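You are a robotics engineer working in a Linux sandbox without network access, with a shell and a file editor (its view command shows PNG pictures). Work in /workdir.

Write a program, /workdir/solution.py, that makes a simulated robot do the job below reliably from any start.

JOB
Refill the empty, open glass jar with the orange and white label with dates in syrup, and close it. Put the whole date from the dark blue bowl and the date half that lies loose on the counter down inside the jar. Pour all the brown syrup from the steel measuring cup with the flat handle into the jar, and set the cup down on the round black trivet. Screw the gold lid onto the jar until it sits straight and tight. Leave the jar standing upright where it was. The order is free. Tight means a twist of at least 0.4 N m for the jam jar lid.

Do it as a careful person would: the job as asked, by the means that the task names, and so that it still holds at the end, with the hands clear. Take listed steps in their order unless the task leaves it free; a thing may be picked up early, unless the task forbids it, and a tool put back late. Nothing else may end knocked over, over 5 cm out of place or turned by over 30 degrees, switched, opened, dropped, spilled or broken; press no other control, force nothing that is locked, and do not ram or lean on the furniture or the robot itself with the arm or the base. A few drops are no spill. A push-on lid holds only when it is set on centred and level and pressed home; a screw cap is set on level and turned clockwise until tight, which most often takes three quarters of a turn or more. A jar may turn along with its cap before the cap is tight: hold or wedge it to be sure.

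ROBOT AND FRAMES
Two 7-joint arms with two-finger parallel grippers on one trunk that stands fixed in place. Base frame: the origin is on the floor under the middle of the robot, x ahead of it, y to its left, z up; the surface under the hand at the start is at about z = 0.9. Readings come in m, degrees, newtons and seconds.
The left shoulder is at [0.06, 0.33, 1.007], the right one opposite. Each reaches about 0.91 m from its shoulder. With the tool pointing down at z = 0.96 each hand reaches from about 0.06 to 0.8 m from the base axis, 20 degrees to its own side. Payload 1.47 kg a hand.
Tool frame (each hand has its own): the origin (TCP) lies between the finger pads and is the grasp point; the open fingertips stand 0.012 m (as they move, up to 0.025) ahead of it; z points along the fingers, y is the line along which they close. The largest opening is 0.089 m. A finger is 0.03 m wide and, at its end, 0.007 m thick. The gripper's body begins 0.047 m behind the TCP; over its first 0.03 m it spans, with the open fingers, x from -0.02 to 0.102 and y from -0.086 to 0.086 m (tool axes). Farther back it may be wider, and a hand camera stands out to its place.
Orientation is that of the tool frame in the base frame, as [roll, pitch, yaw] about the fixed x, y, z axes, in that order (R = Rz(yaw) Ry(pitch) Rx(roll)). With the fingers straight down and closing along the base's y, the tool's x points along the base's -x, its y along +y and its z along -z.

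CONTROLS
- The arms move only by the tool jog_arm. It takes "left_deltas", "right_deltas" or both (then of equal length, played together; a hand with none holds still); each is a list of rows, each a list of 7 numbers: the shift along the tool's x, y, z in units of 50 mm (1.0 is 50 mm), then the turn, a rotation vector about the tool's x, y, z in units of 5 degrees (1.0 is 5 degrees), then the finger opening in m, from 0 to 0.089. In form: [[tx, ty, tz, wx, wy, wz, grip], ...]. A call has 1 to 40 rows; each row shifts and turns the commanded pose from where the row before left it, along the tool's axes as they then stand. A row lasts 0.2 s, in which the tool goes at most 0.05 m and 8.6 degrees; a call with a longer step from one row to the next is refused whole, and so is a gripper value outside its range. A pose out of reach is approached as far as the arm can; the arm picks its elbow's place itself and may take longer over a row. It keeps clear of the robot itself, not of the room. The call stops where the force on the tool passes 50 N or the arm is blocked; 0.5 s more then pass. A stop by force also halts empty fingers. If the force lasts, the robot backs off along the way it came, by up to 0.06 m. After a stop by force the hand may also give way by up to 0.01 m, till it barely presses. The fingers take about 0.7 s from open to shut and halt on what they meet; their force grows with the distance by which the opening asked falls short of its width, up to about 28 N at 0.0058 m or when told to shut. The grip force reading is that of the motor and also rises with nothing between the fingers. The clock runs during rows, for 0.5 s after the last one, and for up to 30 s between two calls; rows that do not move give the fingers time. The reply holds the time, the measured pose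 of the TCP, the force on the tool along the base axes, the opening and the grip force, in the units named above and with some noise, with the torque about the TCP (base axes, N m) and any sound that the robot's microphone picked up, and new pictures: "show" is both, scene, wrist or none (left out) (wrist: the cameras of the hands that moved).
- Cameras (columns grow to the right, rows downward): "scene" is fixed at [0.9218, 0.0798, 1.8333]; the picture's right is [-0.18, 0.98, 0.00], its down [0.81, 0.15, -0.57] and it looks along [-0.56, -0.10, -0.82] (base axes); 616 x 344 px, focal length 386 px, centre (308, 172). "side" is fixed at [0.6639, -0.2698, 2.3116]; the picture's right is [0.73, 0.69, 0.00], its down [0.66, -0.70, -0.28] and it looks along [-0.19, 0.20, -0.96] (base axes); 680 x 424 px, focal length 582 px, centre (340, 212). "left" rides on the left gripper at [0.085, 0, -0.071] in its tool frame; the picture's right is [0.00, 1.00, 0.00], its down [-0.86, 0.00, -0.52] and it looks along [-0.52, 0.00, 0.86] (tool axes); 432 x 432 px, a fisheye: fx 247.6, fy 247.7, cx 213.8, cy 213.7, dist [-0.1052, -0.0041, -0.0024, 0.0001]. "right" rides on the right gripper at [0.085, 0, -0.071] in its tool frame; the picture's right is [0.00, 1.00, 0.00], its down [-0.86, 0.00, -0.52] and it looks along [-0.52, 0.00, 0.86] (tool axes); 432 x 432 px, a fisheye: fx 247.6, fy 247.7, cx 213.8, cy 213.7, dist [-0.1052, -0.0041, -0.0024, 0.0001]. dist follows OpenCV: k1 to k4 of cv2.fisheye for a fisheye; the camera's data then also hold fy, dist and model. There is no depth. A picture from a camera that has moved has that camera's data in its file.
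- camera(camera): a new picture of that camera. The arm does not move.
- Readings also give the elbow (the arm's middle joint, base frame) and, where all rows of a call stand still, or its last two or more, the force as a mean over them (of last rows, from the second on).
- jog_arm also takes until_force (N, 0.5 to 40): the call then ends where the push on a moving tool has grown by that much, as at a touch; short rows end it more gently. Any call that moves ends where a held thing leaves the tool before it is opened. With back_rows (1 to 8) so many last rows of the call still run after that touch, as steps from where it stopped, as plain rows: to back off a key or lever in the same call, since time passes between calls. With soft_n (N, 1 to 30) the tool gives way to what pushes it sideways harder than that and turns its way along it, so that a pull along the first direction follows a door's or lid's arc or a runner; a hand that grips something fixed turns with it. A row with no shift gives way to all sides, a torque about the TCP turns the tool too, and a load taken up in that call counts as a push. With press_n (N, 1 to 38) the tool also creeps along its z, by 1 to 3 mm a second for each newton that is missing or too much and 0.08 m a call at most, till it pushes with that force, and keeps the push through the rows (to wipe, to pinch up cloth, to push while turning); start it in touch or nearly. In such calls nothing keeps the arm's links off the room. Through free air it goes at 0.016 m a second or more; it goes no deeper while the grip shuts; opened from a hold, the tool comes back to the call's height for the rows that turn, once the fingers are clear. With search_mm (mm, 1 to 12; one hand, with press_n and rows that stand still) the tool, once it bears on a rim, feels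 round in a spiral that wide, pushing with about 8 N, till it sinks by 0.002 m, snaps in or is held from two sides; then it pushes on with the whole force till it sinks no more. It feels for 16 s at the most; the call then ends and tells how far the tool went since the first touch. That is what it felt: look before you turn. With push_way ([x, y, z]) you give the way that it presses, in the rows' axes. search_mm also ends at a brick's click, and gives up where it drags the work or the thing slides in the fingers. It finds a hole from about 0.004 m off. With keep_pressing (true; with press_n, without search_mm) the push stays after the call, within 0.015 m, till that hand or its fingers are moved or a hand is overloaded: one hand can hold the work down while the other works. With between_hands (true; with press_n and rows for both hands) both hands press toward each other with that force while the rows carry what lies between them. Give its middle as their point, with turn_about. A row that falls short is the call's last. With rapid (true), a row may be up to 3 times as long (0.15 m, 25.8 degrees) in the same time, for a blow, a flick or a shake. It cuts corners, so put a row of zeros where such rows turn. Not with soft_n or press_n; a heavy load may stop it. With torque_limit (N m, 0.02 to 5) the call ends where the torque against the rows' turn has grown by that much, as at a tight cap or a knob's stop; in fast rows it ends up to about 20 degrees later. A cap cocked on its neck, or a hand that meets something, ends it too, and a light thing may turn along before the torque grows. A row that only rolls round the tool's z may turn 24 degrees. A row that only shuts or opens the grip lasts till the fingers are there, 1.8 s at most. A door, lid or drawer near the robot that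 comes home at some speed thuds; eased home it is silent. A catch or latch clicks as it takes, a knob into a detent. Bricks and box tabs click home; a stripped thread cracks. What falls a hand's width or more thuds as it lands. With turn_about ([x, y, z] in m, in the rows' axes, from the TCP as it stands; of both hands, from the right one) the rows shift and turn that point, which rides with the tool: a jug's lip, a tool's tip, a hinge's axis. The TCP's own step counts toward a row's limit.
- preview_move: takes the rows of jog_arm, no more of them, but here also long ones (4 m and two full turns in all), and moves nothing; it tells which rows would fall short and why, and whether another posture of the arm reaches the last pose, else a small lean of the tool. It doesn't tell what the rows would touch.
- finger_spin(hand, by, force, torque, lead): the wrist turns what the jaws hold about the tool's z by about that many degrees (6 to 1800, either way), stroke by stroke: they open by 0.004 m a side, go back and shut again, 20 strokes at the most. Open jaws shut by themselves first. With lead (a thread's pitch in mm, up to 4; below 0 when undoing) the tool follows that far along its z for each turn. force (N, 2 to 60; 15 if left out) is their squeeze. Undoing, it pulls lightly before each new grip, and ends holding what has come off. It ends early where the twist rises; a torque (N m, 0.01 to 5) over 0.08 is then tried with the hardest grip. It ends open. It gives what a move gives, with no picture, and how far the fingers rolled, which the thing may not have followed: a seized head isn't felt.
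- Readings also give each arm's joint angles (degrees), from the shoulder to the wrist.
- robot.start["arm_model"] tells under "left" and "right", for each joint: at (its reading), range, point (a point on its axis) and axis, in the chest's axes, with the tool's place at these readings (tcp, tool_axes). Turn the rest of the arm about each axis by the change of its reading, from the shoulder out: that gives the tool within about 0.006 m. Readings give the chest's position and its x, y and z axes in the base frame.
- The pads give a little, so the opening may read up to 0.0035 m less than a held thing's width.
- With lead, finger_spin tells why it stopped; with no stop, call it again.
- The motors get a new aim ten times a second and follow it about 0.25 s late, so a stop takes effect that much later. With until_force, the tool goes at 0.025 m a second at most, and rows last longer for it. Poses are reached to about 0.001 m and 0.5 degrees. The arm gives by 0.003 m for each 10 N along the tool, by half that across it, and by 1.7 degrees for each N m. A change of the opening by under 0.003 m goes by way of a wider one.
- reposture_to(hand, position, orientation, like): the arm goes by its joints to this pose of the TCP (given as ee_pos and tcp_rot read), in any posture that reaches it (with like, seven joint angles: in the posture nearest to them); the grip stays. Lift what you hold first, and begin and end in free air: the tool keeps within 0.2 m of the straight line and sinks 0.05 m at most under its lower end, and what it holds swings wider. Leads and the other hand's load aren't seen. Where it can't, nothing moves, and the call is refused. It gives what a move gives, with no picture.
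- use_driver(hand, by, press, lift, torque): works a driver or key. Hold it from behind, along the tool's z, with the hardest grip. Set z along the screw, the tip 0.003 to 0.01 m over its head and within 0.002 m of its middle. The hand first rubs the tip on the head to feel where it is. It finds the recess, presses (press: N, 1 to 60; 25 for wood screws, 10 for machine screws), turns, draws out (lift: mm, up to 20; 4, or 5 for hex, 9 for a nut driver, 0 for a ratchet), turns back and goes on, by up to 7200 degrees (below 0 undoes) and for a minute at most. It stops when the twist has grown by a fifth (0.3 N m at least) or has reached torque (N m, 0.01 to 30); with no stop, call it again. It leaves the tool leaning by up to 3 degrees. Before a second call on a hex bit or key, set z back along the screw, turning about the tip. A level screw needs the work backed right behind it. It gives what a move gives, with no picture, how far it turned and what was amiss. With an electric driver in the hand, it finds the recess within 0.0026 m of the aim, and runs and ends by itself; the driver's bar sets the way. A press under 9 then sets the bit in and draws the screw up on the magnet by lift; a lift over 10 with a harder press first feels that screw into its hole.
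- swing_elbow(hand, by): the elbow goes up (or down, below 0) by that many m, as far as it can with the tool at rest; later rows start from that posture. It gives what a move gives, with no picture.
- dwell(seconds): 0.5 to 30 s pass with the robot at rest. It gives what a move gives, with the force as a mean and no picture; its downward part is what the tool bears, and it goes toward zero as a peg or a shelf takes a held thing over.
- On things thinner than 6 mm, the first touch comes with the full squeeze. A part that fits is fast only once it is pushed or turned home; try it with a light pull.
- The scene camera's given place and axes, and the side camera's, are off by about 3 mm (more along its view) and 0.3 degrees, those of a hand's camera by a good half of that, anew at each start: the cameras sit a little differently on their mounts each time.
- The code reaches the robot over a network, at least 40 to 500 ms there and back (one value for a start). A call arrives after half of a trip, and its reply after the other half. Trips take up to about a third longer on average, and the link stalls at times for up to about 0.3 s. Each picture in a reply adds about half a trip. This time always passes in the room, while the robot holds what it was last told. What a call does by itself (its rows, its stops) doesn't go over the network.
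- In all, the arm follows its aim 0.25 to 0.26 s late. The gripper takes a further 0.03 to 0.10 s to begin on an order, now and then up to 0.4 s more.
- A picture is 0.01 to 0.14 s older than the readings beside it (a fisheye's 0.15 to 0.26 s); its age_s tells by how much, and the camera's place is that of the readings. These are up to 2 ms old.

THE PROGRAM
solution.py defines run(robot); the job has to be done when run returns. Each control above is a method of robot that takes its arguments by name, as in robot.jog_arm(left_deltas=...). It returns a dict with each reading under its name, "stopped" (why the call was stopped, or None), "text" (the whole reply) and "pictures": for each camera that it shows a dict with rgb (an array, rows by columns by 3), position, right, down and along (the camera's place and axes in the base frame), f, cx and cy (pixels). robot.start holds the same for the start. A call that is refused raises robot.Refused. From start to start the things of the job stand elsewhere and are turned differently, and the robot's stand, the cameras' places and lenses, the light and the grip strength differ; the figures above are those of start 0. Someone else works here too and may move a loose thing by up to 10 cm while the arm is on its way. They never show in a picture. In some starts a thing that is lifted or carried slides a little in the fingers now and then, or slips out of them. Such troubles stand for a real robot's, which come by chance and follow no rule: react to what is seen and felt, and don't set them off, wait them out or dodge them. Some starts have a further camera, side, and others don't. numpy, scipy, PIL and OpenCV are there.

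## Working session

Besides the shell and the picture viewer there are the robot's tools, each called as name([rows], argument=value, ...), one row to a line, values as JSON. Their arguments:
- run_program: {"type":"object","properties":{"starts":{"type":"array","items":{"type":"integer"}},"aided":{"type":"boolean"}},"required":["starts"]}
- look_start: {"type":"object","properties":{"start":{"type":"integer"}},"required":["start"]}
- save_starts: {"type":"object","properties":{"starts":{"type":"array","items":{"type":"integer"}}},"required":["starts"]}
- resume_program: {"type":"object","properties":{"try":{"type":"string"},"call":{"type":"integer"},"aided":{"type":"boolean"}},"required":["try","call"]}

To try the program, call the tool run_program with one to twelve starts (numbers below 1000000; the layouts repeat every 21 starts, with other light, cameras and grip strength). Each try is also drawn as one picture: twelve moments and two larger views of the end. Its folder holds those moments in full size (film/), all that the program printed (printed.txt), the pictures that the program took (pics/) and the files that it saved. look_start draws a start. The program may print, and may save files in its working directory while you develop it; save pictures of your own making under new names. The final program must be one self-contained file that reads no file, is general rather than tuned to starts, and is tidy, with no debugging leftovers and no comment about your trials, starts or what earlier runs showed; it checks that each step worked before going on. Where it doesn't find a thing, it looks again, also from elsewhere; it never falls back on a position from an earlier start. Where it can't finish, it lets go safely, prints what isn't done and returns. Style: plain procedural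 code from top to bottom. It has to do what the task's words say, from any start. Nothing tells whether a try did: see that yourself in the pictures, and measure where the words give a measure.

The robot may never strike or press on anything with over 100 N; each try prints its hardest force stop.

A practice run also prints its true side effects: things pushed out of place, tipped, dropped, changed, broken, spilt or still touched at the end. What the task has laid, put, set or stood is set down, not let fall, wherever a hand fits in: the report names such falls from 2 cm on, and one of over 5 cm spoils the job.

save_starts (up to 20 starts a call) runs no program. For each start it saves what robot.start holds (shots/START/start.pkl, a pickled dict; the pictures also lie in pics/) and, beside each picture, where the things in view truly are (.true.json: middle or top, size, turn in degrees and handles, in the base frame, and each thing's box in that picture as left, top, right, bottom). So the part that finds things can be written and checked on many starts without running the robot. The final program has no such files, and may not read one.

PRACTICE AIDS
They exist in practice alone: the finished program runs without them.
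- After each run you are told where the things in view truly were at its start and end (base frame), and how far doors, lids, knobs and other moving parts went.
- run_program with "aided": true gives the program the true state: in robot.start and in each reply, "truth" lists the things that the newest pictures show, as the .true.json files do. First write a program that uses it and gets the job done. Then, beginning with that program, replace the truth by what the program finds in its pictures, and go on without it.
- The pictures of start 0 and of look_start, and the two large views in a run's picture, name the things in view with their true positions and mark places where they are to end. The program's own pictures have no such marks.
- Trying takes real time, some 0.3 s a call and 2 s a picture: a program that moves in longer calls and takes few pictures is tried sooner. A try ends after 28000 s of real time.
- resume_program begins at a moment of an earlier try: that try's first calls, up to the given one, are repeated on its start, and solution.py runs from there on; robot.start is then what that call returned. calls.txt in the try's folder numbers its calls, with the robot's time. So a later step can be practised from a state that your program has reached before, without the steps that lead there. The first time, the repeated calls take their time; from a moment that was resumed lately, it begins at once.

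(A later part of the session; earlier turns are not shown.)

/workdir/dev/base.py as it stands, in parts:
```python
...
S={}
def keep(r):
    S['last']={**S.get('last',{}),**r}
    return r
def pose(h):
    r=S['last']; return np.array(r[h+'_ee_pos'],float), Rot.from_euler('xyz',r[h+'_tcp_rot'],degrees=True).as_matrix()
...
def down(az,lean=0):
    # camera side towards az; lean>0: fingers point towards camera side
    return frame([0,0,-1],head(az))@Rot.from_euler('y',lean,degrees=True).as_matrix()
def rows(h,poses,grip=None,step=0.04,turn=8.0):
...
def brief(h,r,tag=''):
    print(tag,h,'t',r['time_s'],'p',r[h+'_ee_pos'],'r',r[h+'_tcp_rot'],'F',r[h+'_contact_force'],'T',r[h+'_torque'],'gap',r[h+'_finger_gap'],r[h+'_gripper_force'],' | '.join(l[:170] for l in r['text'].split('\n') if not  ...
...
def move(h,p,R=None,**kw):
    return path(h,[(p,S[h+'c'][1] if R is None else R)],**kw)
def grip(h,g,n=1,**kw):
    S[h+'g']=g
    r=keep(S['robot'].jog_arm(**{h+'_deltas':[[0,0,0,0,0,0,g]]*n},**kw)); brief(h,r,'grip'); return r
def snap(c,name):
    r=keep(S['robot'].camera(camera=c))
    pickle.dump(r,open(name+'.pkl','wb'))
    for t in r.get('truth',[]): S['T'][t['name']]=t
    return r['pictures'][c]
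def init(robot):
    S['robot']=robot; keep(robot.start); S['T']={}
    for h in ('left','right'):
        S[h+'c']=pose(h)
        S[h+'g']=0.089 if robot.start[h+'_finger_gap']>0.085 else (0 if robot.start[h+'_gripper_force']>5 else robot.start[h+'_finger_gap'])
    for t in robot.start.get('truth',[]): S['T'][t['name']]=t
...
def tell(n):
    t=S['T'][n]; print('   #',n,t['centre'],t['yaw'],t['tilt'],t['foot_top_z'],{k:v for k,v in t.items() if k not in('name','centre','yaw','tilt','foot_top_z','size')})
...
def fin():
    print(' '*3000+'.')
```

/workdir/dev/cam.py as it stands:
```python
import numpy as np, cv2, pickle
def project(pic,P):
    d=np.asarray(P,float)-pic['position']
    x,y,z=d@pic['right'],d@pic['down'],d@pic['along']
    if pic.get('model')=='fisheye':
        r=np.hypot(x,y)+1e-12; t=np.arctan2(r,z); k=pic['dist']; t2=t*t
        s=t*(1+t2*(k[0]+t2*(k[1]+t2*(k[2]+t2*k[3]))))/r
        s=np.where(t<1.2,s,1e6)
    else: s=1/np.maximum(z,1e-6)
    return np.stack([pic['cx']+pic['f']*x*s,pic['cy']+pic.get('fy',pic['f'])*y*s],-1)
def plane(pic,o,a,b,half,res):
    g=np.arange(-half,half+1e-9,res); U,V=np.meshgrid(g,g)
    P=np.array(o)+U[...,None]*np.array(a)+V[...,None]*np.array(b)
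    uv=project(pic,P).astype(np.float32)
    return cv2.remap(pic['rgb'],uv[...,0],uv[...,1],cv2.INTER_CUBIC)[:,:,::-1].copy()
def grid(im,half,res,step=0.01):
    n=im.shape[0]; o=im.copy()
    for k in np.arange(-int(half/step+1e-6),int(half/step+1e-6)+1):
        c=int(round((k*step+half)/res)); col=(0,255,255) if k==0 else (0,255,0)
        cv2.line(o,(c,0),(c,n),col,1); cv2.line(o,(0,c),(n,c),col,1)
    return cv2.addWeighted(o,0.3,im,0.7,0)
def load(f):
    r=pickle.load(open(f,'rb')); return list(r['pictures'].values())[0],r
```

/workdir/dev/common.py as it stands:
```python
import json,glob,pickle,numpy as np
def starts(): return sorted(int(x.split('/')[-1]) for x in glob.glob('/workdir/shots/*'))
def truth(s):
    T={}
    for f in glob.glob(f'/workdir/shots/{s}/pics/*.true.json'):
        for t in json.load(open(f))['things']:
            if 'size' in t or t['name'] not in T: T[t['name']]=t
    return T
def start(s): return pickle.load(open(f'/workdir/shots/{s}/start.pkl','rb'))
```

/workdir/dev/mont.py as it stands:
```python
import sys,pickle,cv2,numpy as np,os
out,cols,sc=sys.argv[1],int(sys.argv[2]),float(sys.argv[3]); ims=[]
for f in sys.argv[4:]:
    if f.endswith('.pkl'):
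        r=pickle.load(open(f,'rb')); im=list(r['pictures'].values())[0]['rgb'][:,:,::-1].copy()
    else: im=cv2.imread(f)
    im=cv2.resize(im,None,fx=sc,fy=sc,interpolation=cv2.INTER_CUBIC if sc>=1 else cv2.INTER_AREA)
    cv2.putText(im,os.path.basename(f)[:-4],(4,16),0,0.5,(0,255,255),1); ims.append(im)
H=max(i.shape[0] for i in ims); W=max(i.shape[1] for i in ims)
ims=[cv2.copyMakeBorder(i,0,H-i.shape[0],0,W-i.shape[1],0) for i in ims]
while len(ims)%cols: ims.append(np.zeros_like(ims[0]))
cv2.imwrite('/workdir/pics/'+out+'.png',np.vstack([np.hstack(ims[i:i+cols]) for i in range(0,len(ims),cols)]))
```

```bash
cd /workdir/runs/005*; cut -c1-230 printed.txt | sed -E 's/ T \[[^]]*\]//;s/ F \[[^]]*\]//' | head -60;  python3 /workdir/dev/mont.py a 5 0.85 c1.pkl c3.pkl p046.pkl p056.pkl p066.pkl p076.pkl p086.pkl p096.pkl p116.pkl p201.pkl l056.pkl l076.pkl l116.pkl p202.pkl p203.pkl
```

```text
 left t 59.8 p [0.3494, 0.401, 1.2502] r [179.9, 0.1, -89.9] gap 0.0888 0.1 
 left t 62.8 p [0.3072, 0.2728, 1.0809] r [-159.8, -75.8, -70.4] gap 0.0888 0.0 left hand out of reach, approached as far as the arm can: row 12 (row 12: the arm would meet the robot's body
 right t 64.0 p [0.3507, -0.2025, 1.15] r [179.8, -0.3, 89.8] gap 0.0889 0.0 
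 right t 67.7 p [0.3489, -0.2028, 1.1485] r [-179.8, -0.3, -0.1] gap 0.0889 0.2 
 right t 70.6 p [0.4525, -0.2291, 1.0215] r [-179.8, -29.8, -82.3] gap 0.0496 0.2 
 right t 72.7 p [0.4519, -0.2291, 0.9517] r [-179.8, -29.8, -82.2] gap 0.0496 0.1 
grip right t 74.0 p [0.4519, -0.2291, 0.9519] r [-179.8, -29.8, -82.2] gap 0.0235 0.1 
grip right t 75.4 p [0.4519, -0.2291, 0.9519] r [-179.8, -29.8, -82.2] gap 0.0179 27.8 
   # measuring cup [0.455, -0.251, 0.926] 98.0 0 [0.9, 0.952] {'handles': [[0.448, -0.203, 0.95]]}
 right t 77.0 p [0.4524, -0.2302, 0.9721] r [-179.8, -29.6, -82.2] gap 0.0179 28.3 
[0.12, -0.06, -1.6]
 right t 82.1 p [0.4512, -0.2306, 1.0727] r [-179.8, -29.7, -82.2] gap 0.0179 28.4 
   # measuring cup [0.454, -0.252, 1.046] 98.0 2 [1.016, 1.075] {'handles': [[0.448, -0.204, 1.071]]}
 right t 86.3 p [0.4992, -0.0021, 1.0727] r [-179.8, -29.5, -98.9] gap 0.0179 28.4 right hand out of reach, approached as far as the arm can: row 17 (row 17: the arm is stretched; short b
   # measuring cup [0.496, -0.023, 1.046] 81.0 2 [1.016, 1.075] {'handles': [[0.503, 0.024, 1.072]]}
[-0.1, -0.05, -1.49]
 right t 89.7 p [0.4992, -0.0021, 1.0729] r [-179.8, -29.5, -98.9] gap 0.0179 28.1 right hand out of reach, approached as far as the arm can: row 1 (row 1: the arm is stretched; short by 0.0
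 right t 91.2 p [0.5, 0.0057, 1.0756] r [-179.3, -27.0, -99.8] gap 0.0179 28.0 right hand out of reach, approached as far as the arm can: row 1 (row 1: the arm is stretched; short by 0.02
46 [0.0, 0.11, -1.59] [-122.4, -58.5, 108.5, 21.4, 36.1, 129.4, 121.9]
 right t 97.5 p [0.5142, 0.1154, 1.1176] r [180.0, 25.7, -109.9] gap 0.0179 28.0 
56 [0.06, 0.01, -1.01] [-84.7, -41.9, 91.8, 79.3, 63.5, 82.4, 123.5]
 right t 102.8 p [0.5076, 0.0994, 1.1214] r [179.9, 35.8, -110.2] gap 0.0179 28.1 
66 [-0.02, 0.08, -0.99] [-72.3, -37.4, 84.8, 94.4, 69.0, 72.3, 115.7]
 right t 108.1 p [0.5024, 0.0835, 1.124] r [179.7, 46.0, -110.2] gap 0.0179 28.2 
76 [-0.01, -0.14, -0.61] [-61.7, -33.8, 77.8, 106.2, 77.2, 64.5, 106.4]
 right t 113.3 p [0.4957, 0.0654, 1.125] r [179.6, 56.0, -110.3] gap 0.0179 28.4 
86 [-0.03, -0.13, -0.72] [-51.8, -31.5, 70.0, 116.1, 87.9, 60.1, 95.3]
 right t 118.6 p [0.4898, 0.0474, 1.1238] r [179.7, 65.7, -110.5] gap 0.0179 27.6 
96 [0.04, 0.14, -0.64] [-44.5, -30.6, 63.2, 124.6, 100.0, 59.6, 83.4]
 right t 123.8 p [0.4824, 0.0303, 1.1208] r [179.1, 75.7, -111.0] gap 0.0179 27.6 
106 [-0.1, 0.02, -0.81] [-39.6, -29.7, 57.9, 132.3, 112.1, 63.3, 71.4]
 right t 129.1 p [0.4767, 0.0141, 1.1136] r [177.6, 85.8, -112.5] gap 0.0179 27.7 
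116 [-0.12, 0.02, -0.69] [-38.1, -27.8, 55.6, 139.2, 123.0, 70.2, 59.9]
   # measuring cup [0.488, 0.046, 1.103] -109.0 120 [1.019, 1.188] {'handles': [[0.473, 0.004, 1.133]]}
[-0.16, 0.03, -0.68]
 right t 141.2 p [0.5219, 0.1383, 1.1054] r [-180.0, 7.6, -109.8] gap 0.0179 28.1 right hand out of reach, approached as far as the arm can: row 21 (row 21: the arm is stretched; short by 
 left t 144.0 p [0.2504, 0.5508, 1.2491] r [179.9, 0.0, -45.0] gap 0.0888 0.0 
 right t 144.8 p [0.5216, 0.1378, 1.1048] r [-179.4, 6.9, -108.7] gap 0.0179 28.0 right hand out of reach, approached as far as the arm can: row 1 (row 1: the arm is stretched; short by 0.
 right t 149.4 p [0.3135, 0.1799, 1.0923] r [-179.8, -29.8, 50.2] gap 0.0179 27.7 
 right t 151.4 p [0.3136, 0.1801, 0.9892] r [-179.8, -30.2, 50.0] gap 0.0179 27.8 
 right t 154.8 p [0.3143, 0.1806, 0.9645] r [-179.6, -30.0, 50.0] gap 0.0179 27.6 stopped in row 14 (right hand): the force on the tool changed by as much as was asked; the commanded pose no
   # measuring cup [0.331, 0.201, 0.944] -130.0 1 [0.917, 0.971] {'handles': [[0.3, 0.163, 0.967]]}
grip right t 156.0 p [0.3144, 0.1807, 0.9656] r [-179.6, -30.0, 50.0] gap 0.0448 0.1 
 right t 158.3 p [0.3141, 0.181, 1.0916] r [-180.0, -29.8, 50.2] gap 0.0448 0.1 
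   # measuring cup [0.332, 0.201, 0.944] -130.0 0 [0.918, 0.97] {'handles': [[0.3, 0.164, 0.968]]}
[-0.05, 0.09, 0.1]
                                                                                                                                                                                                                                      
```

View /workdir/pics/a.png

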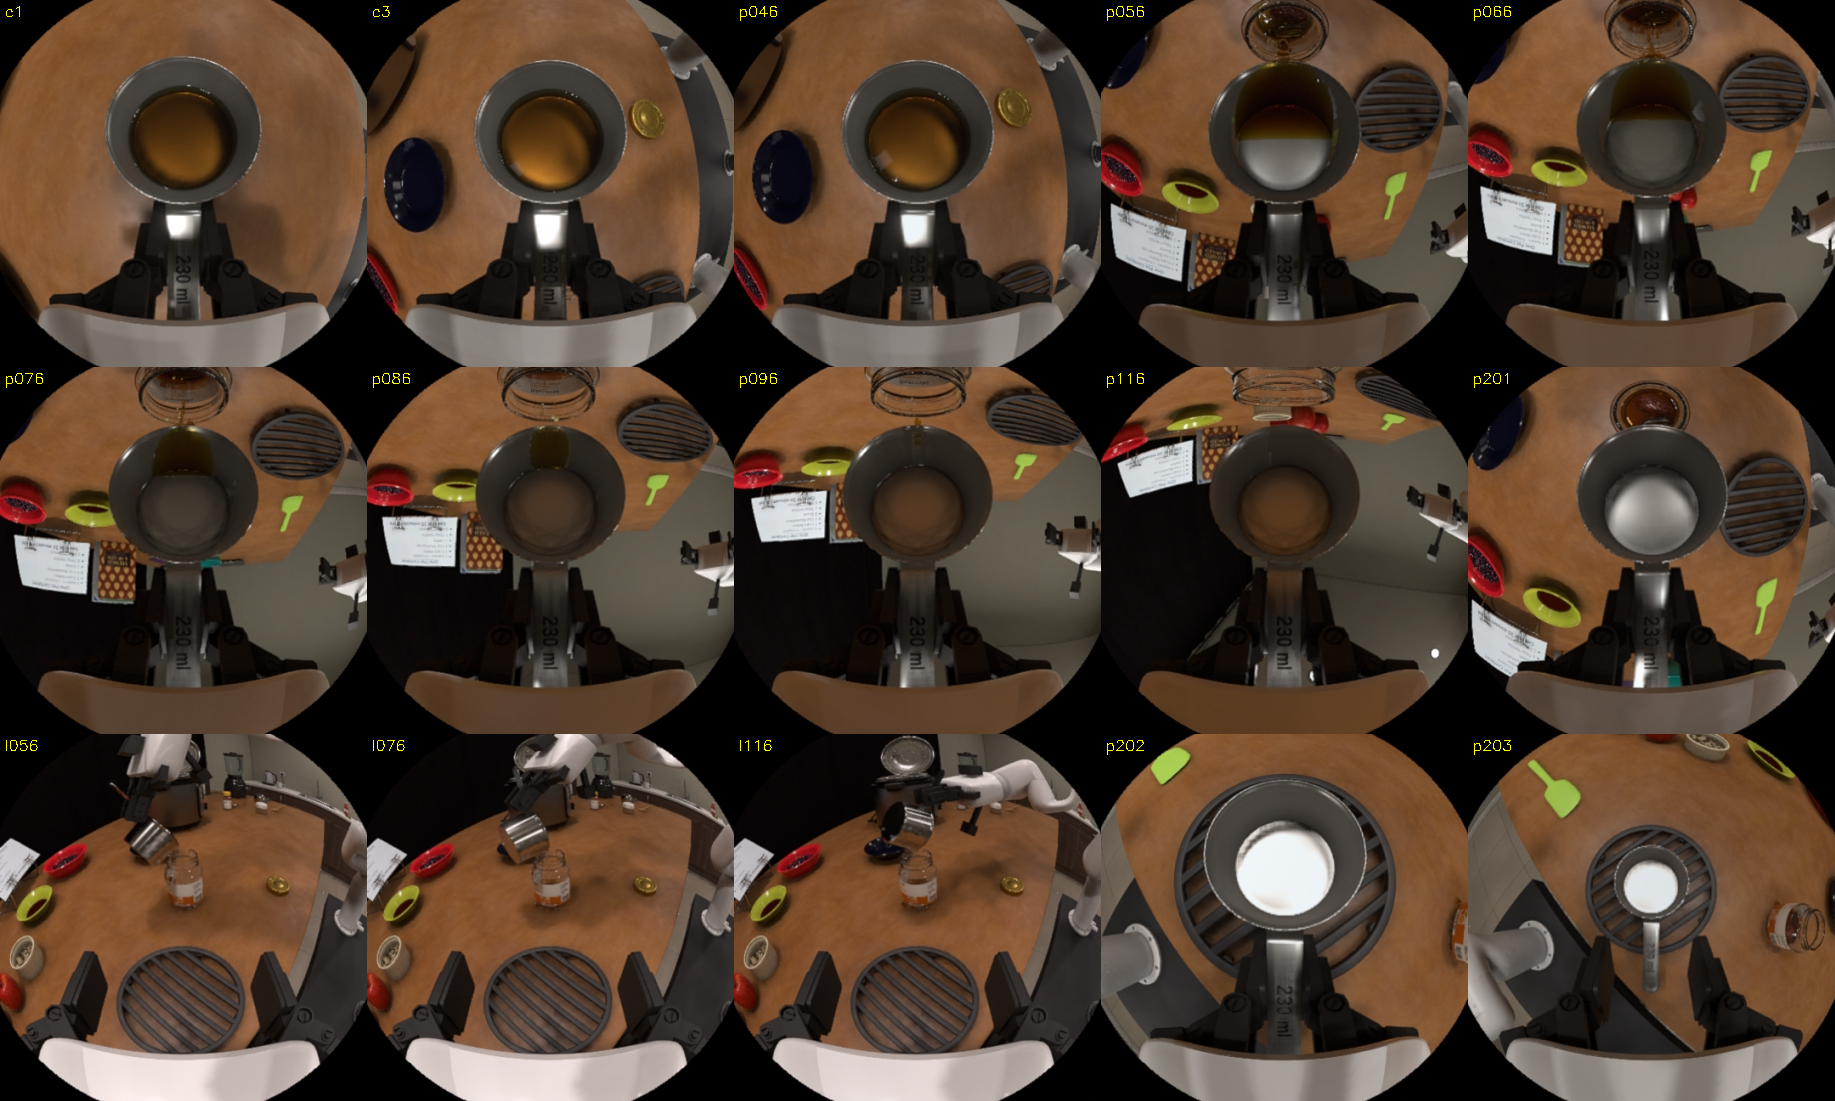

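```bash
cd /workdir/dev; cat > e4.py <<'E'
def run(robot):
    init(robot); T=S['T']; h='right'
    jar=np.array([0.491,0.052,0.951]); lid=np.array([0.34,-0.1,0.907])
    a=180
    move(h,[lid[0],lid[1],1.05],down(110),grip=0.08)
    move(h,[lid[0],lid[1],0.96],down(a),grip=0.075)
    move(h,[lid[0],lid[1],0.924],down(a),step=0.01)
    grip(h,0.064,2); grip(h,0,3); snap(h,'k0'); tell('jam jar lid')
    move(h,[lid[0],lid[1],1.06],down(a),step=0.02)
    move(h,[jar[0],jar[1],1.06],down(a)); snap(h,'k1'); tell('jam jar lid')
    move(h,[jar[0],jar[1],1.035],down(a),step=0.01); snap(h,'k2'); tell('jam jar lid')
    move(h,[jar[0],jar[1],1.0],down(a),step=0.001,until_force=3); snap(h,'k3'); tell('jam jar lid'); tell('orange marmalade jar')
    r=keep(robot.jog_arm(right_deltas=[[0,0,0,0,0,0,0]]*5,press_n=8)); brief(h,r)
    for i in range(9):
        r=keep(robot.jog_arm(right_deltas=[[0,0,0,0,0,1,0]]*6,press_n=8,torque_limit=0.3)); brief(h,r); snap(h,'t%d'%i);tell('jam jar lid'); tell('orange marmalade jar')
        if r['stopped']: break
    fin()
E
cat base.py e4.py > ../solution.py; tail -3 ../runs/005_start0/calls.txt | cut -c1-200
```

```text
107 158.3 s jog_arm
108 158.4 s camera
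109 161.0 s dwell
```

resume_program(try="005_start0", call=109, aided=true)

```text
start 0: the program ran to its end; ended at 199 s after 32 calls; force stops 0; side effects: jam jar/cap is still touched; picture: runs/006_start0/film.png
truly, at the start (base frame, m): date middle [0.693, -0.058, 0.916], turned -90.0 degrees; orange marmalade jar middle [0.491, 0.052, 0.951], turned -177.0 degrees; date half middle [0.309, 0.081, 0.906], turned 168.0 degrees; measuring cup middle [0.455, -0.251, 0.926], turned 98.0 degrees; trivet middle [0.359, 0.233, 0.909], turned -5.0 degrees; jam jar lid middle [0.34, -0.1, 0.907], turned -90.0 degrees
truly, at the end (base frame, m): date middle [0.484, 0.049, 0.914], turned -69.0 degrees; orange marmalade jar middle [0.494, 0.051, 0.952], turned 151.0 degrees; date half middle [0.504, 0.067, 0.91], turned 145.0 degrees; measuring cup middle [0.328, 0.198, 0.944], turned -130.0 degrees; trivet middle [0.359, 0.233, 0.909], turned -5.0 degrees; jam jar lid middle [0.494, 0.051, 1.0], turned 0.0 degrees; date bowl middle [0.693, -0.058, 0.919], turned -90.0 degrees; spatula middle [0.35, 0.559, 0.904], turned -90.0 degrees; oats dish middle [0.645, 0.4, 0.923], turned -90.0 degrees; apple piece middle [0.791, -0.255, 1.031], turned -137.0 degrees; vanilla bowl middle [0.816, 0.313, 0.919], turned -40.0 degrees; apple piece middle [0.765, -0.276, 1.047], turned -58.0 degrees; apple piece middle [0.802, -0.245, 1.05], turned -147.0 degrees; apple piece middle [0.827, -0.231, 1.048], turned -123.0 degrees; apple piece middle [0.772, -0.294, 1.025], turned -108.0 degrees
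truly, parts that move: top left drawer unit drawer slides from 0 (shut) to 475 (open) mm: 0 at the start, 0 to 0 on the way, 0 at the end; pantry cupboard door turns from 0 (shut) to 108 (open) degrees: 0 at the start, 0 to 0 on the way, 0 at the end; pressure key slides from 0 (shut) to 2 (open) mm: -0 at the start, -0 to -0 on the way, -0 at the end; steam key slides from 0 (shut) to 2 (open) mm: -0 at the start, -0 to -0 on the way, -0 at the end
                                                                                                                                                                                                                                                                                                                                                                                                                                                                                                                                                                                                                                                                                                                                                                                                                                                                                                                                                                                                                                                                                                                                                                                                                                                                                                                                                                                                                                                                                                                                                                                                                                                                                                                                                                                                                                                                                                                                                                                                                         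                                                                                                                                                                                                                                                                                                                                                                                                                                                                                                                                                                         .
```

```bash
cd /workdir/runs/006*; cut -c1-290 printed.txt | head -60
```

```text
 right t 163.0 p [0.3424, -0.098, 1.0498] r [179.8, -0.1, 110.1] F [0.3, 0.3, -0.3] T [0.03, 0.02, 0.01] gap 0.0798 0.1 
 right t 165.4 p [0.3419, -0.0993, 0.9598] r [-179.9, 0.0, 180.0] F [-0.7, 0.6, -1.2] T [-0.01, 0.02, -0.02] gap 0.0744 0.0 
 right t 166.7 p [0.3412, -0.0996, 0.9239] r [-179.9, 0.0, 179.9] F [-0.3, 0.3, -0.1] T [-0.04, -0.01, -0.03] gap 0.0744 0.1 
grip right t 167.9 p [0.3412, -0.0995, 0.9239] r [-179.9, 0.0, 179.9] F [-0.1, 0.1, 0.2] T [-0.05, 0.0, -0.05] gap 0.0638 0.0 
grip right t 169.2 p [0.3412, -0.0995, 0.9241] r [-179.9, 0.0, 179.9] F [0.0, 0.1, 0.8] T [0.02, 0.03, 0.01] gap 0.061 27.8 
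   # jam jar lid [0.34, -0.1, 0.907] -90.0 0 [0.9, 0.914] {}
 right t 171.3 p [0.3408, -0.0991, 1.0596] r [179.9, 0.1, 179.9] F [0.7, 0.7, 0.4] T [-0.02, 0.01, 0.01] gap 0.061 28.2 
 right t 173.8 p [0.493, 0.0516, 1.0611] r [179.9, 0.2, 179.9] F [-0.4, 1.2, -0.3] T [0.02, -0.01, -0.02] gap 0.061 27.2 
   # jam jar lid [0.492, 0.052, 1.044] -90.0 0 [1.037, 1.051] {}
 right t 175.8 p [0.4925, 0.053, 1.0344] r [180.0, 0.2, 179.9] F [0.6, 0.6, 0.3] T [-0.02, 0.01, 0.01] gap 0.061 28.2 
   # jam jar lid [0.492, 0.053, 1.017] -90.0 0 [1.01, 1.025] {}
 right t 180.2 p [0.4923, 0.0524, 1.0196] r [180.0, 0.1, 179.9] F [0.3, 0.2, 1.1] T [-0.04, 0.03, -0.02] gap 0.061 27.8 stopped in row 19 (right hand): the force on the tool changed by as much as was asked; the commanded pose now lies on the row's line, as far along as the tool got
   # jam jar lid [0.491, 0.052, 1.003] -90.0 0 [0.995, 1.01] {}
   # orange marmalade jar [0.491, 0.053, 0.952] -177.0 0 [0.9, 1.003] {}
 right t 181.8 p [0.4925, 0.0528, 1.0195] r [180.0, 0.3, 179.9] F [-1.2, -2.9, 8.2] T [-0.19, 0.16, 0.01] gap 0.061 27.7 
 right t 183.7 p [0.4932, 0.0527, 1.0194] r [179.8, 0.4, 149.9] F [0.3, -1.8, 8.1] T [-0.31, 0.16, 0.07] gap 0.061 28.2 
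   # jam jar lid [0.493, 0.053, 1.002] -120.0 0 [0.995, 1.009] {}
   # orange marmalade jar [0.493, 0.053, 0.952] 178.0 0 [0.9, 1.003] {}
 right t 185.5 p [0.4927, 0.0523, 1.0191] r [179.8, 0.1, 120.1] F [0.1, -2.4, 6.3] T [-0.29, 0.23, 0.02] gap 0.061 28.1 
   # jam jar lid [0.492, 0.053, 1.002] -150.0 0 [0.995, 1.009] {}
   # orange marmalade jar [0.493, 0.053, 0.952] 178.0 0 [0.9, 1.003] {}
 right t 187.3 p [0.4927, 0.0532, 1.0186] r [179.9, -0.2, 90.1] F [0.5, -0.9, 6.4] T [-0.11, 0.13, 0.02] gap 0.061 27.5 
   # jam jar lid [0.493, 0.054, 1.002] -180.0 0 [0.994, 1.009] {}
   # orange marmalade jar [0.493, 0.054, 0.952] 176.0 0 [0.9, 1.003] {}
 right t 189.1 p [0.4924, 0.0539, 1.0183] r [179.9, -0.7, 60.0] F [0.1, 0.3, 7.4] T [-0.02, 0.18, 0.06] gap 0.061 27.9 
   # jam jar lid [0.493, 0.055, 1.001] 150.0 0 [0.994, 1.008] {}
   # orange marmalade jar [0.493, 0.055, 0.951] 173.0 0 [0.9, 1.003] {}
 right t 191.0 p [0.4932, 0.0542, 1.0179] r [-180.0, -0.8, 29.9] F [1.8, 1.7, 6.5] T [0.04, -0.07, 0.05] gap 0.061 28.1 
   # jam jar lid [0.494, 0.055, 1.001] 120.0 0 [0.994, 1.008] {}
   # orange marmalade jar [0.494, 0.055, 0.952] 163.0 0 [0.9, 1.003] {}
 right t 192.8 p [0.4933, 0.0537, 1.0176] r [-179.9, -0.8, 0.2] F [1.2, -0.3, 7.6] T [-0.13, -0.05, 0.06] gap 0.061 28.2 
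   # jam jar lid [0.495, 0.054, 1.001] 90.0 0 [0.994, 1.008] {}
   # orange marmalade jar [0.495, 0.054, 0.951] 159.0 0 [0.9, 1.003] {}
 right t 194.6 p [0.4935, 0.0537, 1.0174] r [-179.6, -0.3, -30.0] F [2.0, -0.4, 7.7] T [-0.23, -0.01, 0.04] gap 0.061 27.7 
   # jam jar lid [0.495, 0.053, 1.001] 60.0 0 [0.993, 1.008] {}
   # orange marmalade jar [0.495, 0.053, 0.952] 158.0 0 [0.9, 1.003] {}
 right t 196.6 p [0.4935, 0.0531, 1.0173] r [-179.6, -0.4, -59.9] F [0.8, -1.5, 7.8] T [-0.17, 0.14, 0.05] gap 0.061 27.5 
   # jam jar lid [0.494, 0.052, 1.0] 30.0 0 [0.993, 1.008] {}
   # orange marmalade jar [0.495, 0.052, 0.952] 154.0 0 [0.9, 1.003] {}
 right t 198.4 p [0.4936, 0.0527, 1.017] r [-179.6, 0.1, -90.0] F [-0.4, -2.0, 7.9] T [-0.13, 0.23, 0.05] gap 0.061 27.4 
   # jam jar lid [0.494, 0.051, 1.0] 0.0 0 [0.993, 1.007] {}
   # orange marmalade jar [0.494, 0.051, 0.952] 151.0 0 [0.9, 1.003] {}
                                                                                                                                                                                                                                                                                                  
```

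```bash
cd /workdir/dev; cat > e5.py <<'E'
def run(robot):
    init(robot); T=S['T']; h='right'
    p=pose(h)[0]
    grip(h,0.072,2)
    move(h,p,down(0)); move(h,p,down(90))
    grip(h,0,2)
    r=keep(robot.jog_arm(right_deltas=[[0,0,0,0,0,0,0]]*8,press_n=33,keep_pressing=True)); brief(h,r)
    for i in range(22):
        r=keep(robot.jog_arm(right_deltas=[[0,0,0,0,0,0.5,0]]*4,press_n=33,keep_pressing=True)); brief(h,r)
        if i%2: snap(h,'t%d'%i);tell('jam jar lid'); tell('orange marmalade jar')
        if r['stopped'] or abs(r['right_torque'][2])>0.9: break
    fin()
E
cat base.py e5.py > ../solution.py; tail -1 ../runs/006_start0/calls.txt | cut -c1-200
```

```text
141 198.5 s camera
```

resume_program(try="006_start0", call=141, aided=true)

```text
start 0: the program ran to its end; ended at 241 s after 38 calls; force stops 0; side effects: jam jar is still touched; picture: runs/007_start0/film.png
truly, at the start (base frame, m): date middle [0.693, -0.058, 0.916], turned -90.0 degrees; orange marmalade jar middle [0.491, 0.052, 0.951], turned -177.0 degrees; date half middle [0.309, 0.081, 0.906], turned 168.0 degrees; measuring cup middle [0.455, -0.251, 0.926], turned 98.0 degrees; trivet middle [0.359, 0.233, 0.909], turned -5.0 degrees; jam jar lid middle [0.34, -0.1, 0.907], turned -90.0 degrees
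truly, at the end (base frame, m): date middle [0.51, 0.056, 0.914], turned 76.0 degrees; orange marmalade jar middle [0.499, 0.06, 0.951], turned -64.0 degrees; date half middle [0.482, 0.052, 0.91], turned -70.0 degrees; measuring cup middle [0.328, 0.198, 0.944], turned -130.0 degrees; trivet middle [0.359, 0.233, 0.909], turned -5.0 degrees; jam jar lid middle [0.499, 0.06, 1.0], turned 142.0 degrees; date bowl middle [0.693, -0.058, 0.919], turned -90.0 degrees; spatula middle [0.35, 0.559, 0.904], turned -90.0 degrees; oats dish middle [0.645, 0.4, 0.923], turned -90.0 degrees; vanilla bowl middle [0.816, 0.313, 0.919], turned -40.0 degrees; apple piece middle [0.791, -0.255, 1.031], turned -137.0 degrees; apple piece middle [0.765, -0.276, 1.047], turned -58.0 degrees; apple piece middle [0.802, -0.245, 1.05], turned -147.0 degrees; apple piece middle [0.827, -0.231, 1.048], turned -123.0 degrees; apple piece middle [0.772, -0.294, 1.025], turned -108.0 degrees; apple middle [0.6, 0.49, 0.933], turned -40.0 degrees
                                                                                                                                                                                                                                                                                                                                                                                                                                                                                                                                                                                                                                                                                                                                                                                                                                                                                                                                                                                                                                                                                                                                                                                                                                                                                                                                                                                                                  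                                                                                                                                                                                                                                                                                                                                                                                                                                                                                                                                                                                                                                                                                                                                                                                                                                                                                                                                                                                                                                                                                                                                                                                .
```

```bash
cd /workdir/runs/007*; cut -c1-125 printed.txt | head -60
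```

```text
grip right t 200.1 p [0.4939, 0.0525, 1.0172] r [-179.7, 0.1, -90.0] F [0.1, 0.4, -0.2] T [0.03, -0.02, 0.01] gap 0.0726 0.2 
 right t 203.0 p [0.4922, 0.0531, 1.0108] r [180.0, 0.0, 0.1] F [-0.7, 0.6, -1.2] T [-0.01, 0.02, -0.02] gap 0.0726 0.0 
 right t 206.0 p [0.4918, 0.0528, 1.0108] r [180.0, 0.1, 90.1] F [0.0, -1.0, 0.0] T [-0.03, -0.02, 0.01] gap 0.0726 0.2 
grip right t 207.6 p [0.4917, 0.053, 1.0112] r [179.9, 0.1, 90.0] F [0.1, 0.6, 0.3] T [-0.05, 0.01, -0.01] gap 0.0612 27.1 
 right t 209.8 p [0.4934, 0.0552, 1.0033] r [179.7, -0.7, 90.1] F [-3.5, -4.4, 32.1] T [-0.22, 0.48, -0.01] gap 0.0609 27.5 
 right t 211.1 p [0.4939, 0.0569, 1.003] r [179.7, -1.2, 80.6] F [-2.7, -2.4, 33.2] T [-0.08, 0.43, 0.2] gap 0.0609 27.7 
 right t 212.5 p [0.4944, 0.0569, 1.0027] r [179.6, -1.3, 70.7] F [-3.0, -2.2, 31.5] T [-0.01, 0.45, 0.21] gap 0.0614 27.8 
   # jam jar lid [0.494, 0.055, 1.0] -19.0 0 [0.993, 1.007] {}
   # orange marmalade jar [0.494, 0.054, 0.951] 132.0 0 [0.9, 1.003] {}
 right t 213.9 p [0.4948, 0.057, 1.0024] r [179.5, -1.5, 60.8] F [-0.2, 0.3, 33.4] T [-0.05, 0.2, 0.3] gap 0.0614 27.7 
 right t 215.3 p [0.4954, 0.0572, 1.0025] r [179.7, -1.7, 50.6] F [0.0, 0.7, 32.3] T [-0.11, 0.04, 0.27] gap 0.0614 28.0 
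   # jam jar lid [0.494, 0.055, 1.0] -39.0 0 [0.993, 1.007] {}
   # orange marmalade jar [0.494, 0.055, 0.951] 112.0 0 [0.9, 1.003] {}
 right t 216.7 p [0.4957, 0.0573, 1.0025] r [179.8, -1.8, 40.5] F [0.5, -0.8, 31.8] T [-0.1, 0.01, 0.26] gap 0.0614 28.2 
 right t 218.1 p [0.4967, 0.0574, 1.0024] r [180.0, -2.2, 30.4] F [2.8, -0.3, 33.5] T [-0.32, -0.14, 0.31] gap 0.0614 27.9 
   # jam jar lid [0.495, 0.056, 1.0] -59.0 0 [0.993, 1.007] {}
   # orange marmalade jar [0.495, 0.056, 0.951] 92.0 0 [0.9, 1.003] {}
 right t 219.5 p [0.4971, 0.0566, 1.0019] r [-179.6, -1.9, 20.5] F [1.7, -1.1, 33.6] T [-0.07, -0.03, 0.31] gap 0.0616 27.6 
 right t 220.9 p [0.4968, 0.0559, 1.0017] r [-179.3, -2.0, 10.7] F [1.3, -1.0, 32.5] T [-0.28, -0.07, 0.27] gap 0.0616 27.5 
   # jam jar lid [0.495, 0.056, 1.0] -78.0 0 [0.993, 1.007] {}
   # orange marmalade jar [0.495, 0.056, 0.951] 73.0 0 [0.9, 1.003] {}
 right t 222.3 p [0.4972, 0.0557, 1.0015] r [-179.1, -1.6, 0.4] F [2.6, -1.0, 33.0] T [-0.3, -0.01, 0.34] gap 0.0616 27.3 
 right t 223.7 p [0.4974, 0.0551, 1.0013] r [-178.9, -1.4, -9.6] F [2.5, -0.9, 31.8] T [-0.3, 0.0, 0.28] gap 0.0619 27.8 
   # jam jar lid [0.496, 0.056, 1.0] -98.0 0 [0.993, 1.007] {}
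   # orange marmalade jar [0.496, 0.056, 0.951] 53.0 0 [0.9, 1.003] {}
 right t 225.1 p [0.4971, 0.0551, 1.0012] r [-178.8, -1.1, -19.7] F [1.7, -2.6, 32.6] T [-0.25, 0.07, 0.32] gap 0.0619 28.0 
 right t 226.5 p [0.4968, 0.0551, 1.0012] r [-178.6, -0.9, -29.7] F [1.4, -0.2, 32.8] T [-0.31, 0.15, 0.24] gap 0.0619 27.6 
   # jam jar lid [0.495, 0.057, 1.0] -118.0 0 [0.993, 1.007] {}
   # orange marmalade jar [0.496, 0.057, 0.951] 34.0 0 [0.9, 1.003] {}
 right t 227.9 p [0.4971, 0.0552, 1.0011] r [-178.6, -0.4, -39.4] F [1.3, -0.7, 31.9] T [-0.34, 0.18, 0.26] gap 0.0619 28.0 
 right t 229.3 p [0.497, 0.0546, 1.001] r [-178.5, -0.1, -49.4] F [1.8, -2.5, 33.5] T [-0.27, 0.22, 0.27] gap 0.0624 27.7 
   # jam jar lid [0.496, 0.057, 1.0] -138.0 0 [0.993, 1.007] {}
   # orange marmalade jar [0.496, 0.057, 0.951] 14.0 0 [0.9, 1.003] {}
 right t 230.7 p [0.4966, 0.0548, 1.0009] r [-178.5, 0.4, -59.3] F [-0.6, -3.2, 32.8] T [-0.2, 0.24, 0.27] gap 0.0624 28.1 
 right t 232.1 p [0.496, 0.0555, 1.0008] r [-178.6, 0.6, -69.5] F [0.0, -1.9, 32.8] T [-0.13, 0.18, 0.26] gap 0.0624 28.3 
   # jam jar lid [0.496, 0.058, 1.0] -159.0 0 [0.993, 1.007] {}
   # orange marmalade jar [0.496, 0.058, 0.951] -6.0 0 [0.9, 1.003] {}
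 right t 233.5 p [0.4957, 0.056, 1.0006] r [-178.6, 1.1, -79.6] F [-0.2, -1.1, 31.7] T [-0.02, 0.18, 0.29] gap 0.0624 27.6 
 right t 234.8 p [0.4958, 0.0563, 1.0005] r [-178.7, 1.5, -89.5] F [-1.3, -0.1, 32.4] T [0.01, -0.01, 0.27] gap 0.0624 28.1 
   # jam jar lid [0.497, 0.059, 1.0] -179.0 0 [0.993, 1.007] {}
   # orange marmalade jar [0.497, 0.059, 0.951] -26.0 0 [0.9, 1.003] {}
 right t 236.3 p [0.4962, 0.0579, 1.0005] r [-178.8, 1.8, -99.3] F [-0.6, -1.1, 33.8] T [0.06, 0.0, 0.31] gap 0.0624 28.0 
 right t 237.6 p [0.4965, 0.0579, 1.0005] r [-178.9, 2.1, -109.5] F [0.2, -0.1, 31.7] T [0.08, -0.17, 0.27] gap 0.0624 27.6 
   # jam jar lid [0.498, 0.06, 1.0] 161.0 0 [0.993, 1.007] {}
   # orange marmalade jar [0.498, 0.06, 0.951] -46.0 0 [0.9, 1.003] {}
 right t 239.1 p [0.4966, 0.0583, 1.0003] r [-179.0, 2.4, -119.3] F [1.9, 1.9, 32.1] T [-0.01, -0.39, 0.27] gap 0.0624 28.6 
 right t 240.4 p [0.4966, 0.0575, 1.0] r [-179.8, 2.2, -129.4] F [0.6, 1.0, 31.5] T [0.08, -0.08, 0.32] gap 0.0624 27.7 
   # jam jar lid [0.499, 0.06, 1.0] 142.0 0 [0.993, 1.007] {}
   # orange marmalade jar [0.499, 0.06, 0.951] -64.0 0 [0.9, 1.003] {}
                                                                                                                             
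```

```bash
cd /workdir/dev
python3 - <<'E'
from cam import *
D='/workdir/runs/002_start0/'
def g(im): return (255*(im/255.)**0.55).astype(np.uint8)
ims=[]
h,res=0.17,0.0005
for f in ('g_side_open','g_front_open'):
    p,r=load(D+f+'.pkl'); ims.append(grid(g(plane(p,[0.4495+0.004,-0.1,1.149+0.14],[-1,0,0],[0,0,-1],h,res)),h,res,0.02))
cv2.imwrite('/workdir/pics/a.png',np.hstack(ims))
E
```

```text
(no output)
```

View /workdir/pics/a.png

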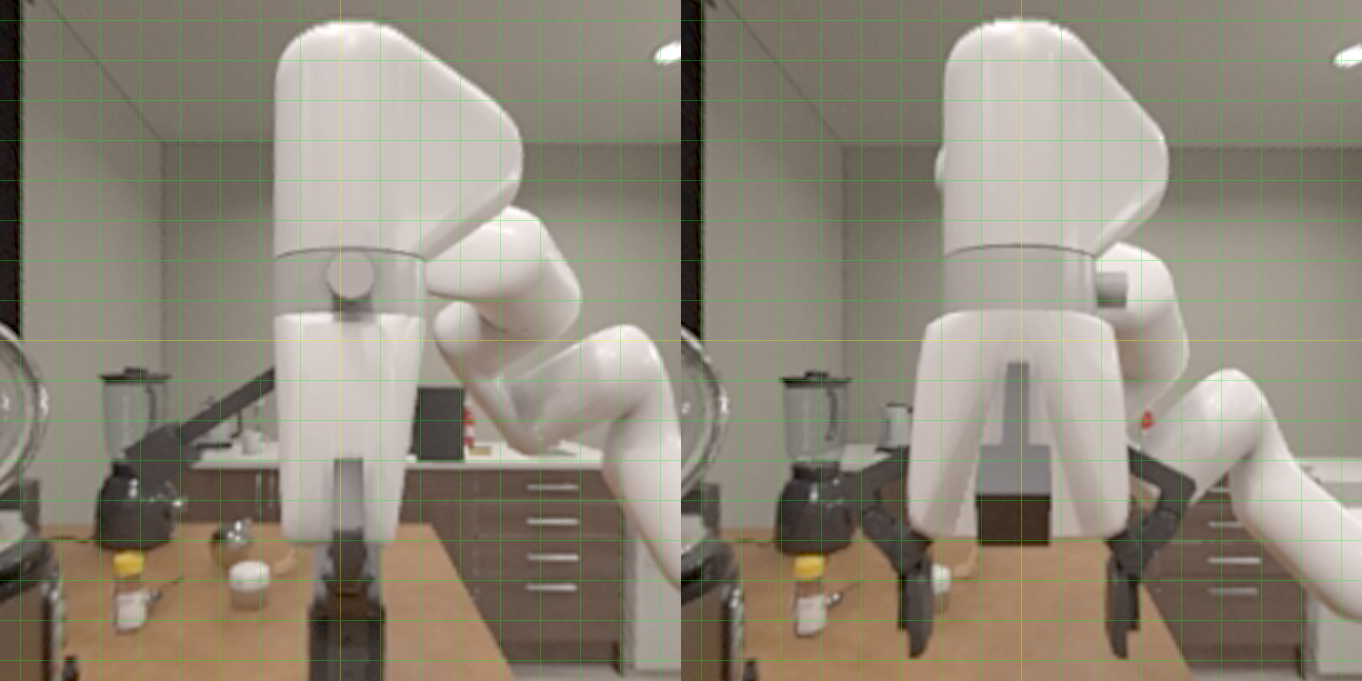

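```bash
cd /workdir/dev; cat > e6.py <<'E'
def run(robot):
    init(robot); log=[]
    rng=np.random.default_rng(1)
    for h,s in (('left',1),('right',-1)):
        o='right' if h=='left' else 'left'
        move(o,[0.25,-s*0.55,1.3],down(-s*100) if o=='left' else down(150))
        for i in range(28):
            p0,R0=S[h+'c']; q0=S['last'][h+'_joint angles']
            a0=np.degrees(np.arctan2(R0[0,1],-R0[1,1]))
            a=a0+rng.uniform(-90,90)
            p=[rng.uniform(0.3,0.55),s*rng.uniform(-0.1,0.4),rng.uniform(1.12,1.22)]
            R=down(a,rng.choice([0,0,30,30,70,-40]))
            rw=rows(h,[(p,R)])
            pv=robot.preview_move(**{h+'_deltas':rw})
            r=move(h,p,R)
            log.append(dict(h=h,p0=p0,R0=R0,q0=q0,p=p,R=R,n=len(rw),q=r[h+'_joint angles'],pv=pv['text'],text=r['text'],m=pose(h),t=r['time_s']))
    pickle.dump((robot.start['arm_model'],log),open('log.pkl','wb'))
    fin()
E
cat base.py e6.py > ../solution.py
cat > kin.py <<'E'
import numpy as np
from scipy.spatial.transform import Rotation as Rot
def spin(a,t):
    K=np.array([[0,-a[2],a[1]],[a[2],0,-a[0]],[-a[1],a[0],0]]); return np.eye(3)+np.sin(t)*K+(1-np.cos(t))*K@K
def fk(m,q):
    R=np.eye(3); t=np.array([0,0,1.007]); P=[];A=[]
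    for i in range(7):
        a=np.array(m['axis'][i]); a=a/np.linalg.norm(a); p=np.array(m['point'][i])
        P.append(R@p+t); A.append(R@a)
        Q=spin(a,np.radians(q[i]-m['at'][i])); t=t+R@(p-Q@p); R=R@Q
    return R@np.array(m['tcp'])+t, R@np.array(m['tool_axes']).T, np.array(P), np.array(A)
def step(m,q,p,R,W=np.ones(7),it=4,lam=1e-4):
    q=np.array(q,float)
    for _ in range(it):
        t,Q,P,A=fk(m,q); J=np.vstack([np.cross(A,t-P).T,A.T*0.3])*W
        e=np.r_[p-t,0.3*Rot.from_matrix(R@Q.T).as_rotvec()]
        q+=np.degrees(W*(J.T@np.linalg.solve(J@J.T+lam*np.eye(6),e)))
    return q
E
```

```text
(no output)
```

run_program(starts=[0], aided=true)

```text
start 0: the program ran to its end; ended at 136 s after 114 calls; force stops 0; side effects: none; picture: runs/008_start0/film.png
truly, at the start (base frame, m): date middle [0.693, -0.058, 0.916], turned -90.0 degrees; orange marmalade jar middle [0.491, 0.052, 0.951], turned -177.0 degrees; date half middle [0.309, 0.081, 0.906], turned 168.0 degrees; measuring cup middle [0.455, -0.251, 0.926], turned 98.0 degrees; trivet middle [0.359, 0.233, 0.909], turned -5.0 degrees; jam jar lid middle [0.34, -0.1, 0.907], turned -90.0 degrees
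truly, at the end (base frame, m): date middle [0.693, -0.058, 0.916], turned -90.0 degrees; orange marmalade jar middle [0.491, 0.052, 0.951], turned -177.0 degrees; date half middle [0.309, 0.081, 0.906], turned 168.0 degrees; measuring cup middle [0.455, -0.251, 0.926], turned 98.0 degrees; trivet middle [0.359, 0.233, 0.909], turned -5.0 degrees; jam jar lid middle [0.34, -0.1, 0.907], turned -90.0 degrees; pressure key middle [0.709, -0.336, 1.053], slid to -0.0 (shut 0.0, open 0.002); steam key middle [0.709, -0.336, 1.032], slid to -0.0 (shut 0.0, open 0.002); stop key middle [0.709, -0.336, 1.004], slid to -0.0 (shut 0.0, open 0.002); apple piece middle [0.765, -0.276, 1.047], turned -58.0 degrees; apple piece middle [0.772, -0.294, 1.025], turned -108.0 degrees; apple piece middle [0.767, -0.328, 1.04], turned 76.0 degrees; minutes dial middle [0.719, -0.375, 0.976], turned to 0.0 degrees (shut 0.0, open 270.0); apple piece middle [0.791, -0.255, 1.031], turned -137.0 degrees; date bowl middle [0.693, -0.058, 0.919], turned -90.0 degrees; apple piece middle [0.802, -0.245, 1.05], turned -147.0 degrees
truly, parts that move: top left drawer unit drawer slides from 0 (shut) to 475 (open) mm: 0 at the start, 0 to 0 on the way, 0 at the end; pressure key slides from 0 (shut) to 2 (open) mm: -0 at the start, -0 to -0 on the way, -0 at the end; minutes dial turns from 0 (shut) to 270 (open) degrees: 0 at the start, 0 to 0 on the way, 0 at the end; steam key slides from 0 (shut) to 2 (open) mm: -0 at the start, -0 to -0 on the way, -0 at the end; stop key slides from 0 (shut) to 2 (open) mm: -0 at the start, -0 to -0 on the way, -0 at the end
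                                                                                                                                                                                                                                                                                                                                                                                                                                                                                                                                                                                                                                                                                                                                                                                                                                                                                                                                                                                                                                                                                                                                                                                                                                                                                                                                                                                                                                                                                                                                                                                                                                                                                                                                                                                                                                                                                                                                                                                                                                                                                                                                                                                                                                                                                                                                                                                                                                                                                                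                                                                                                  .
```

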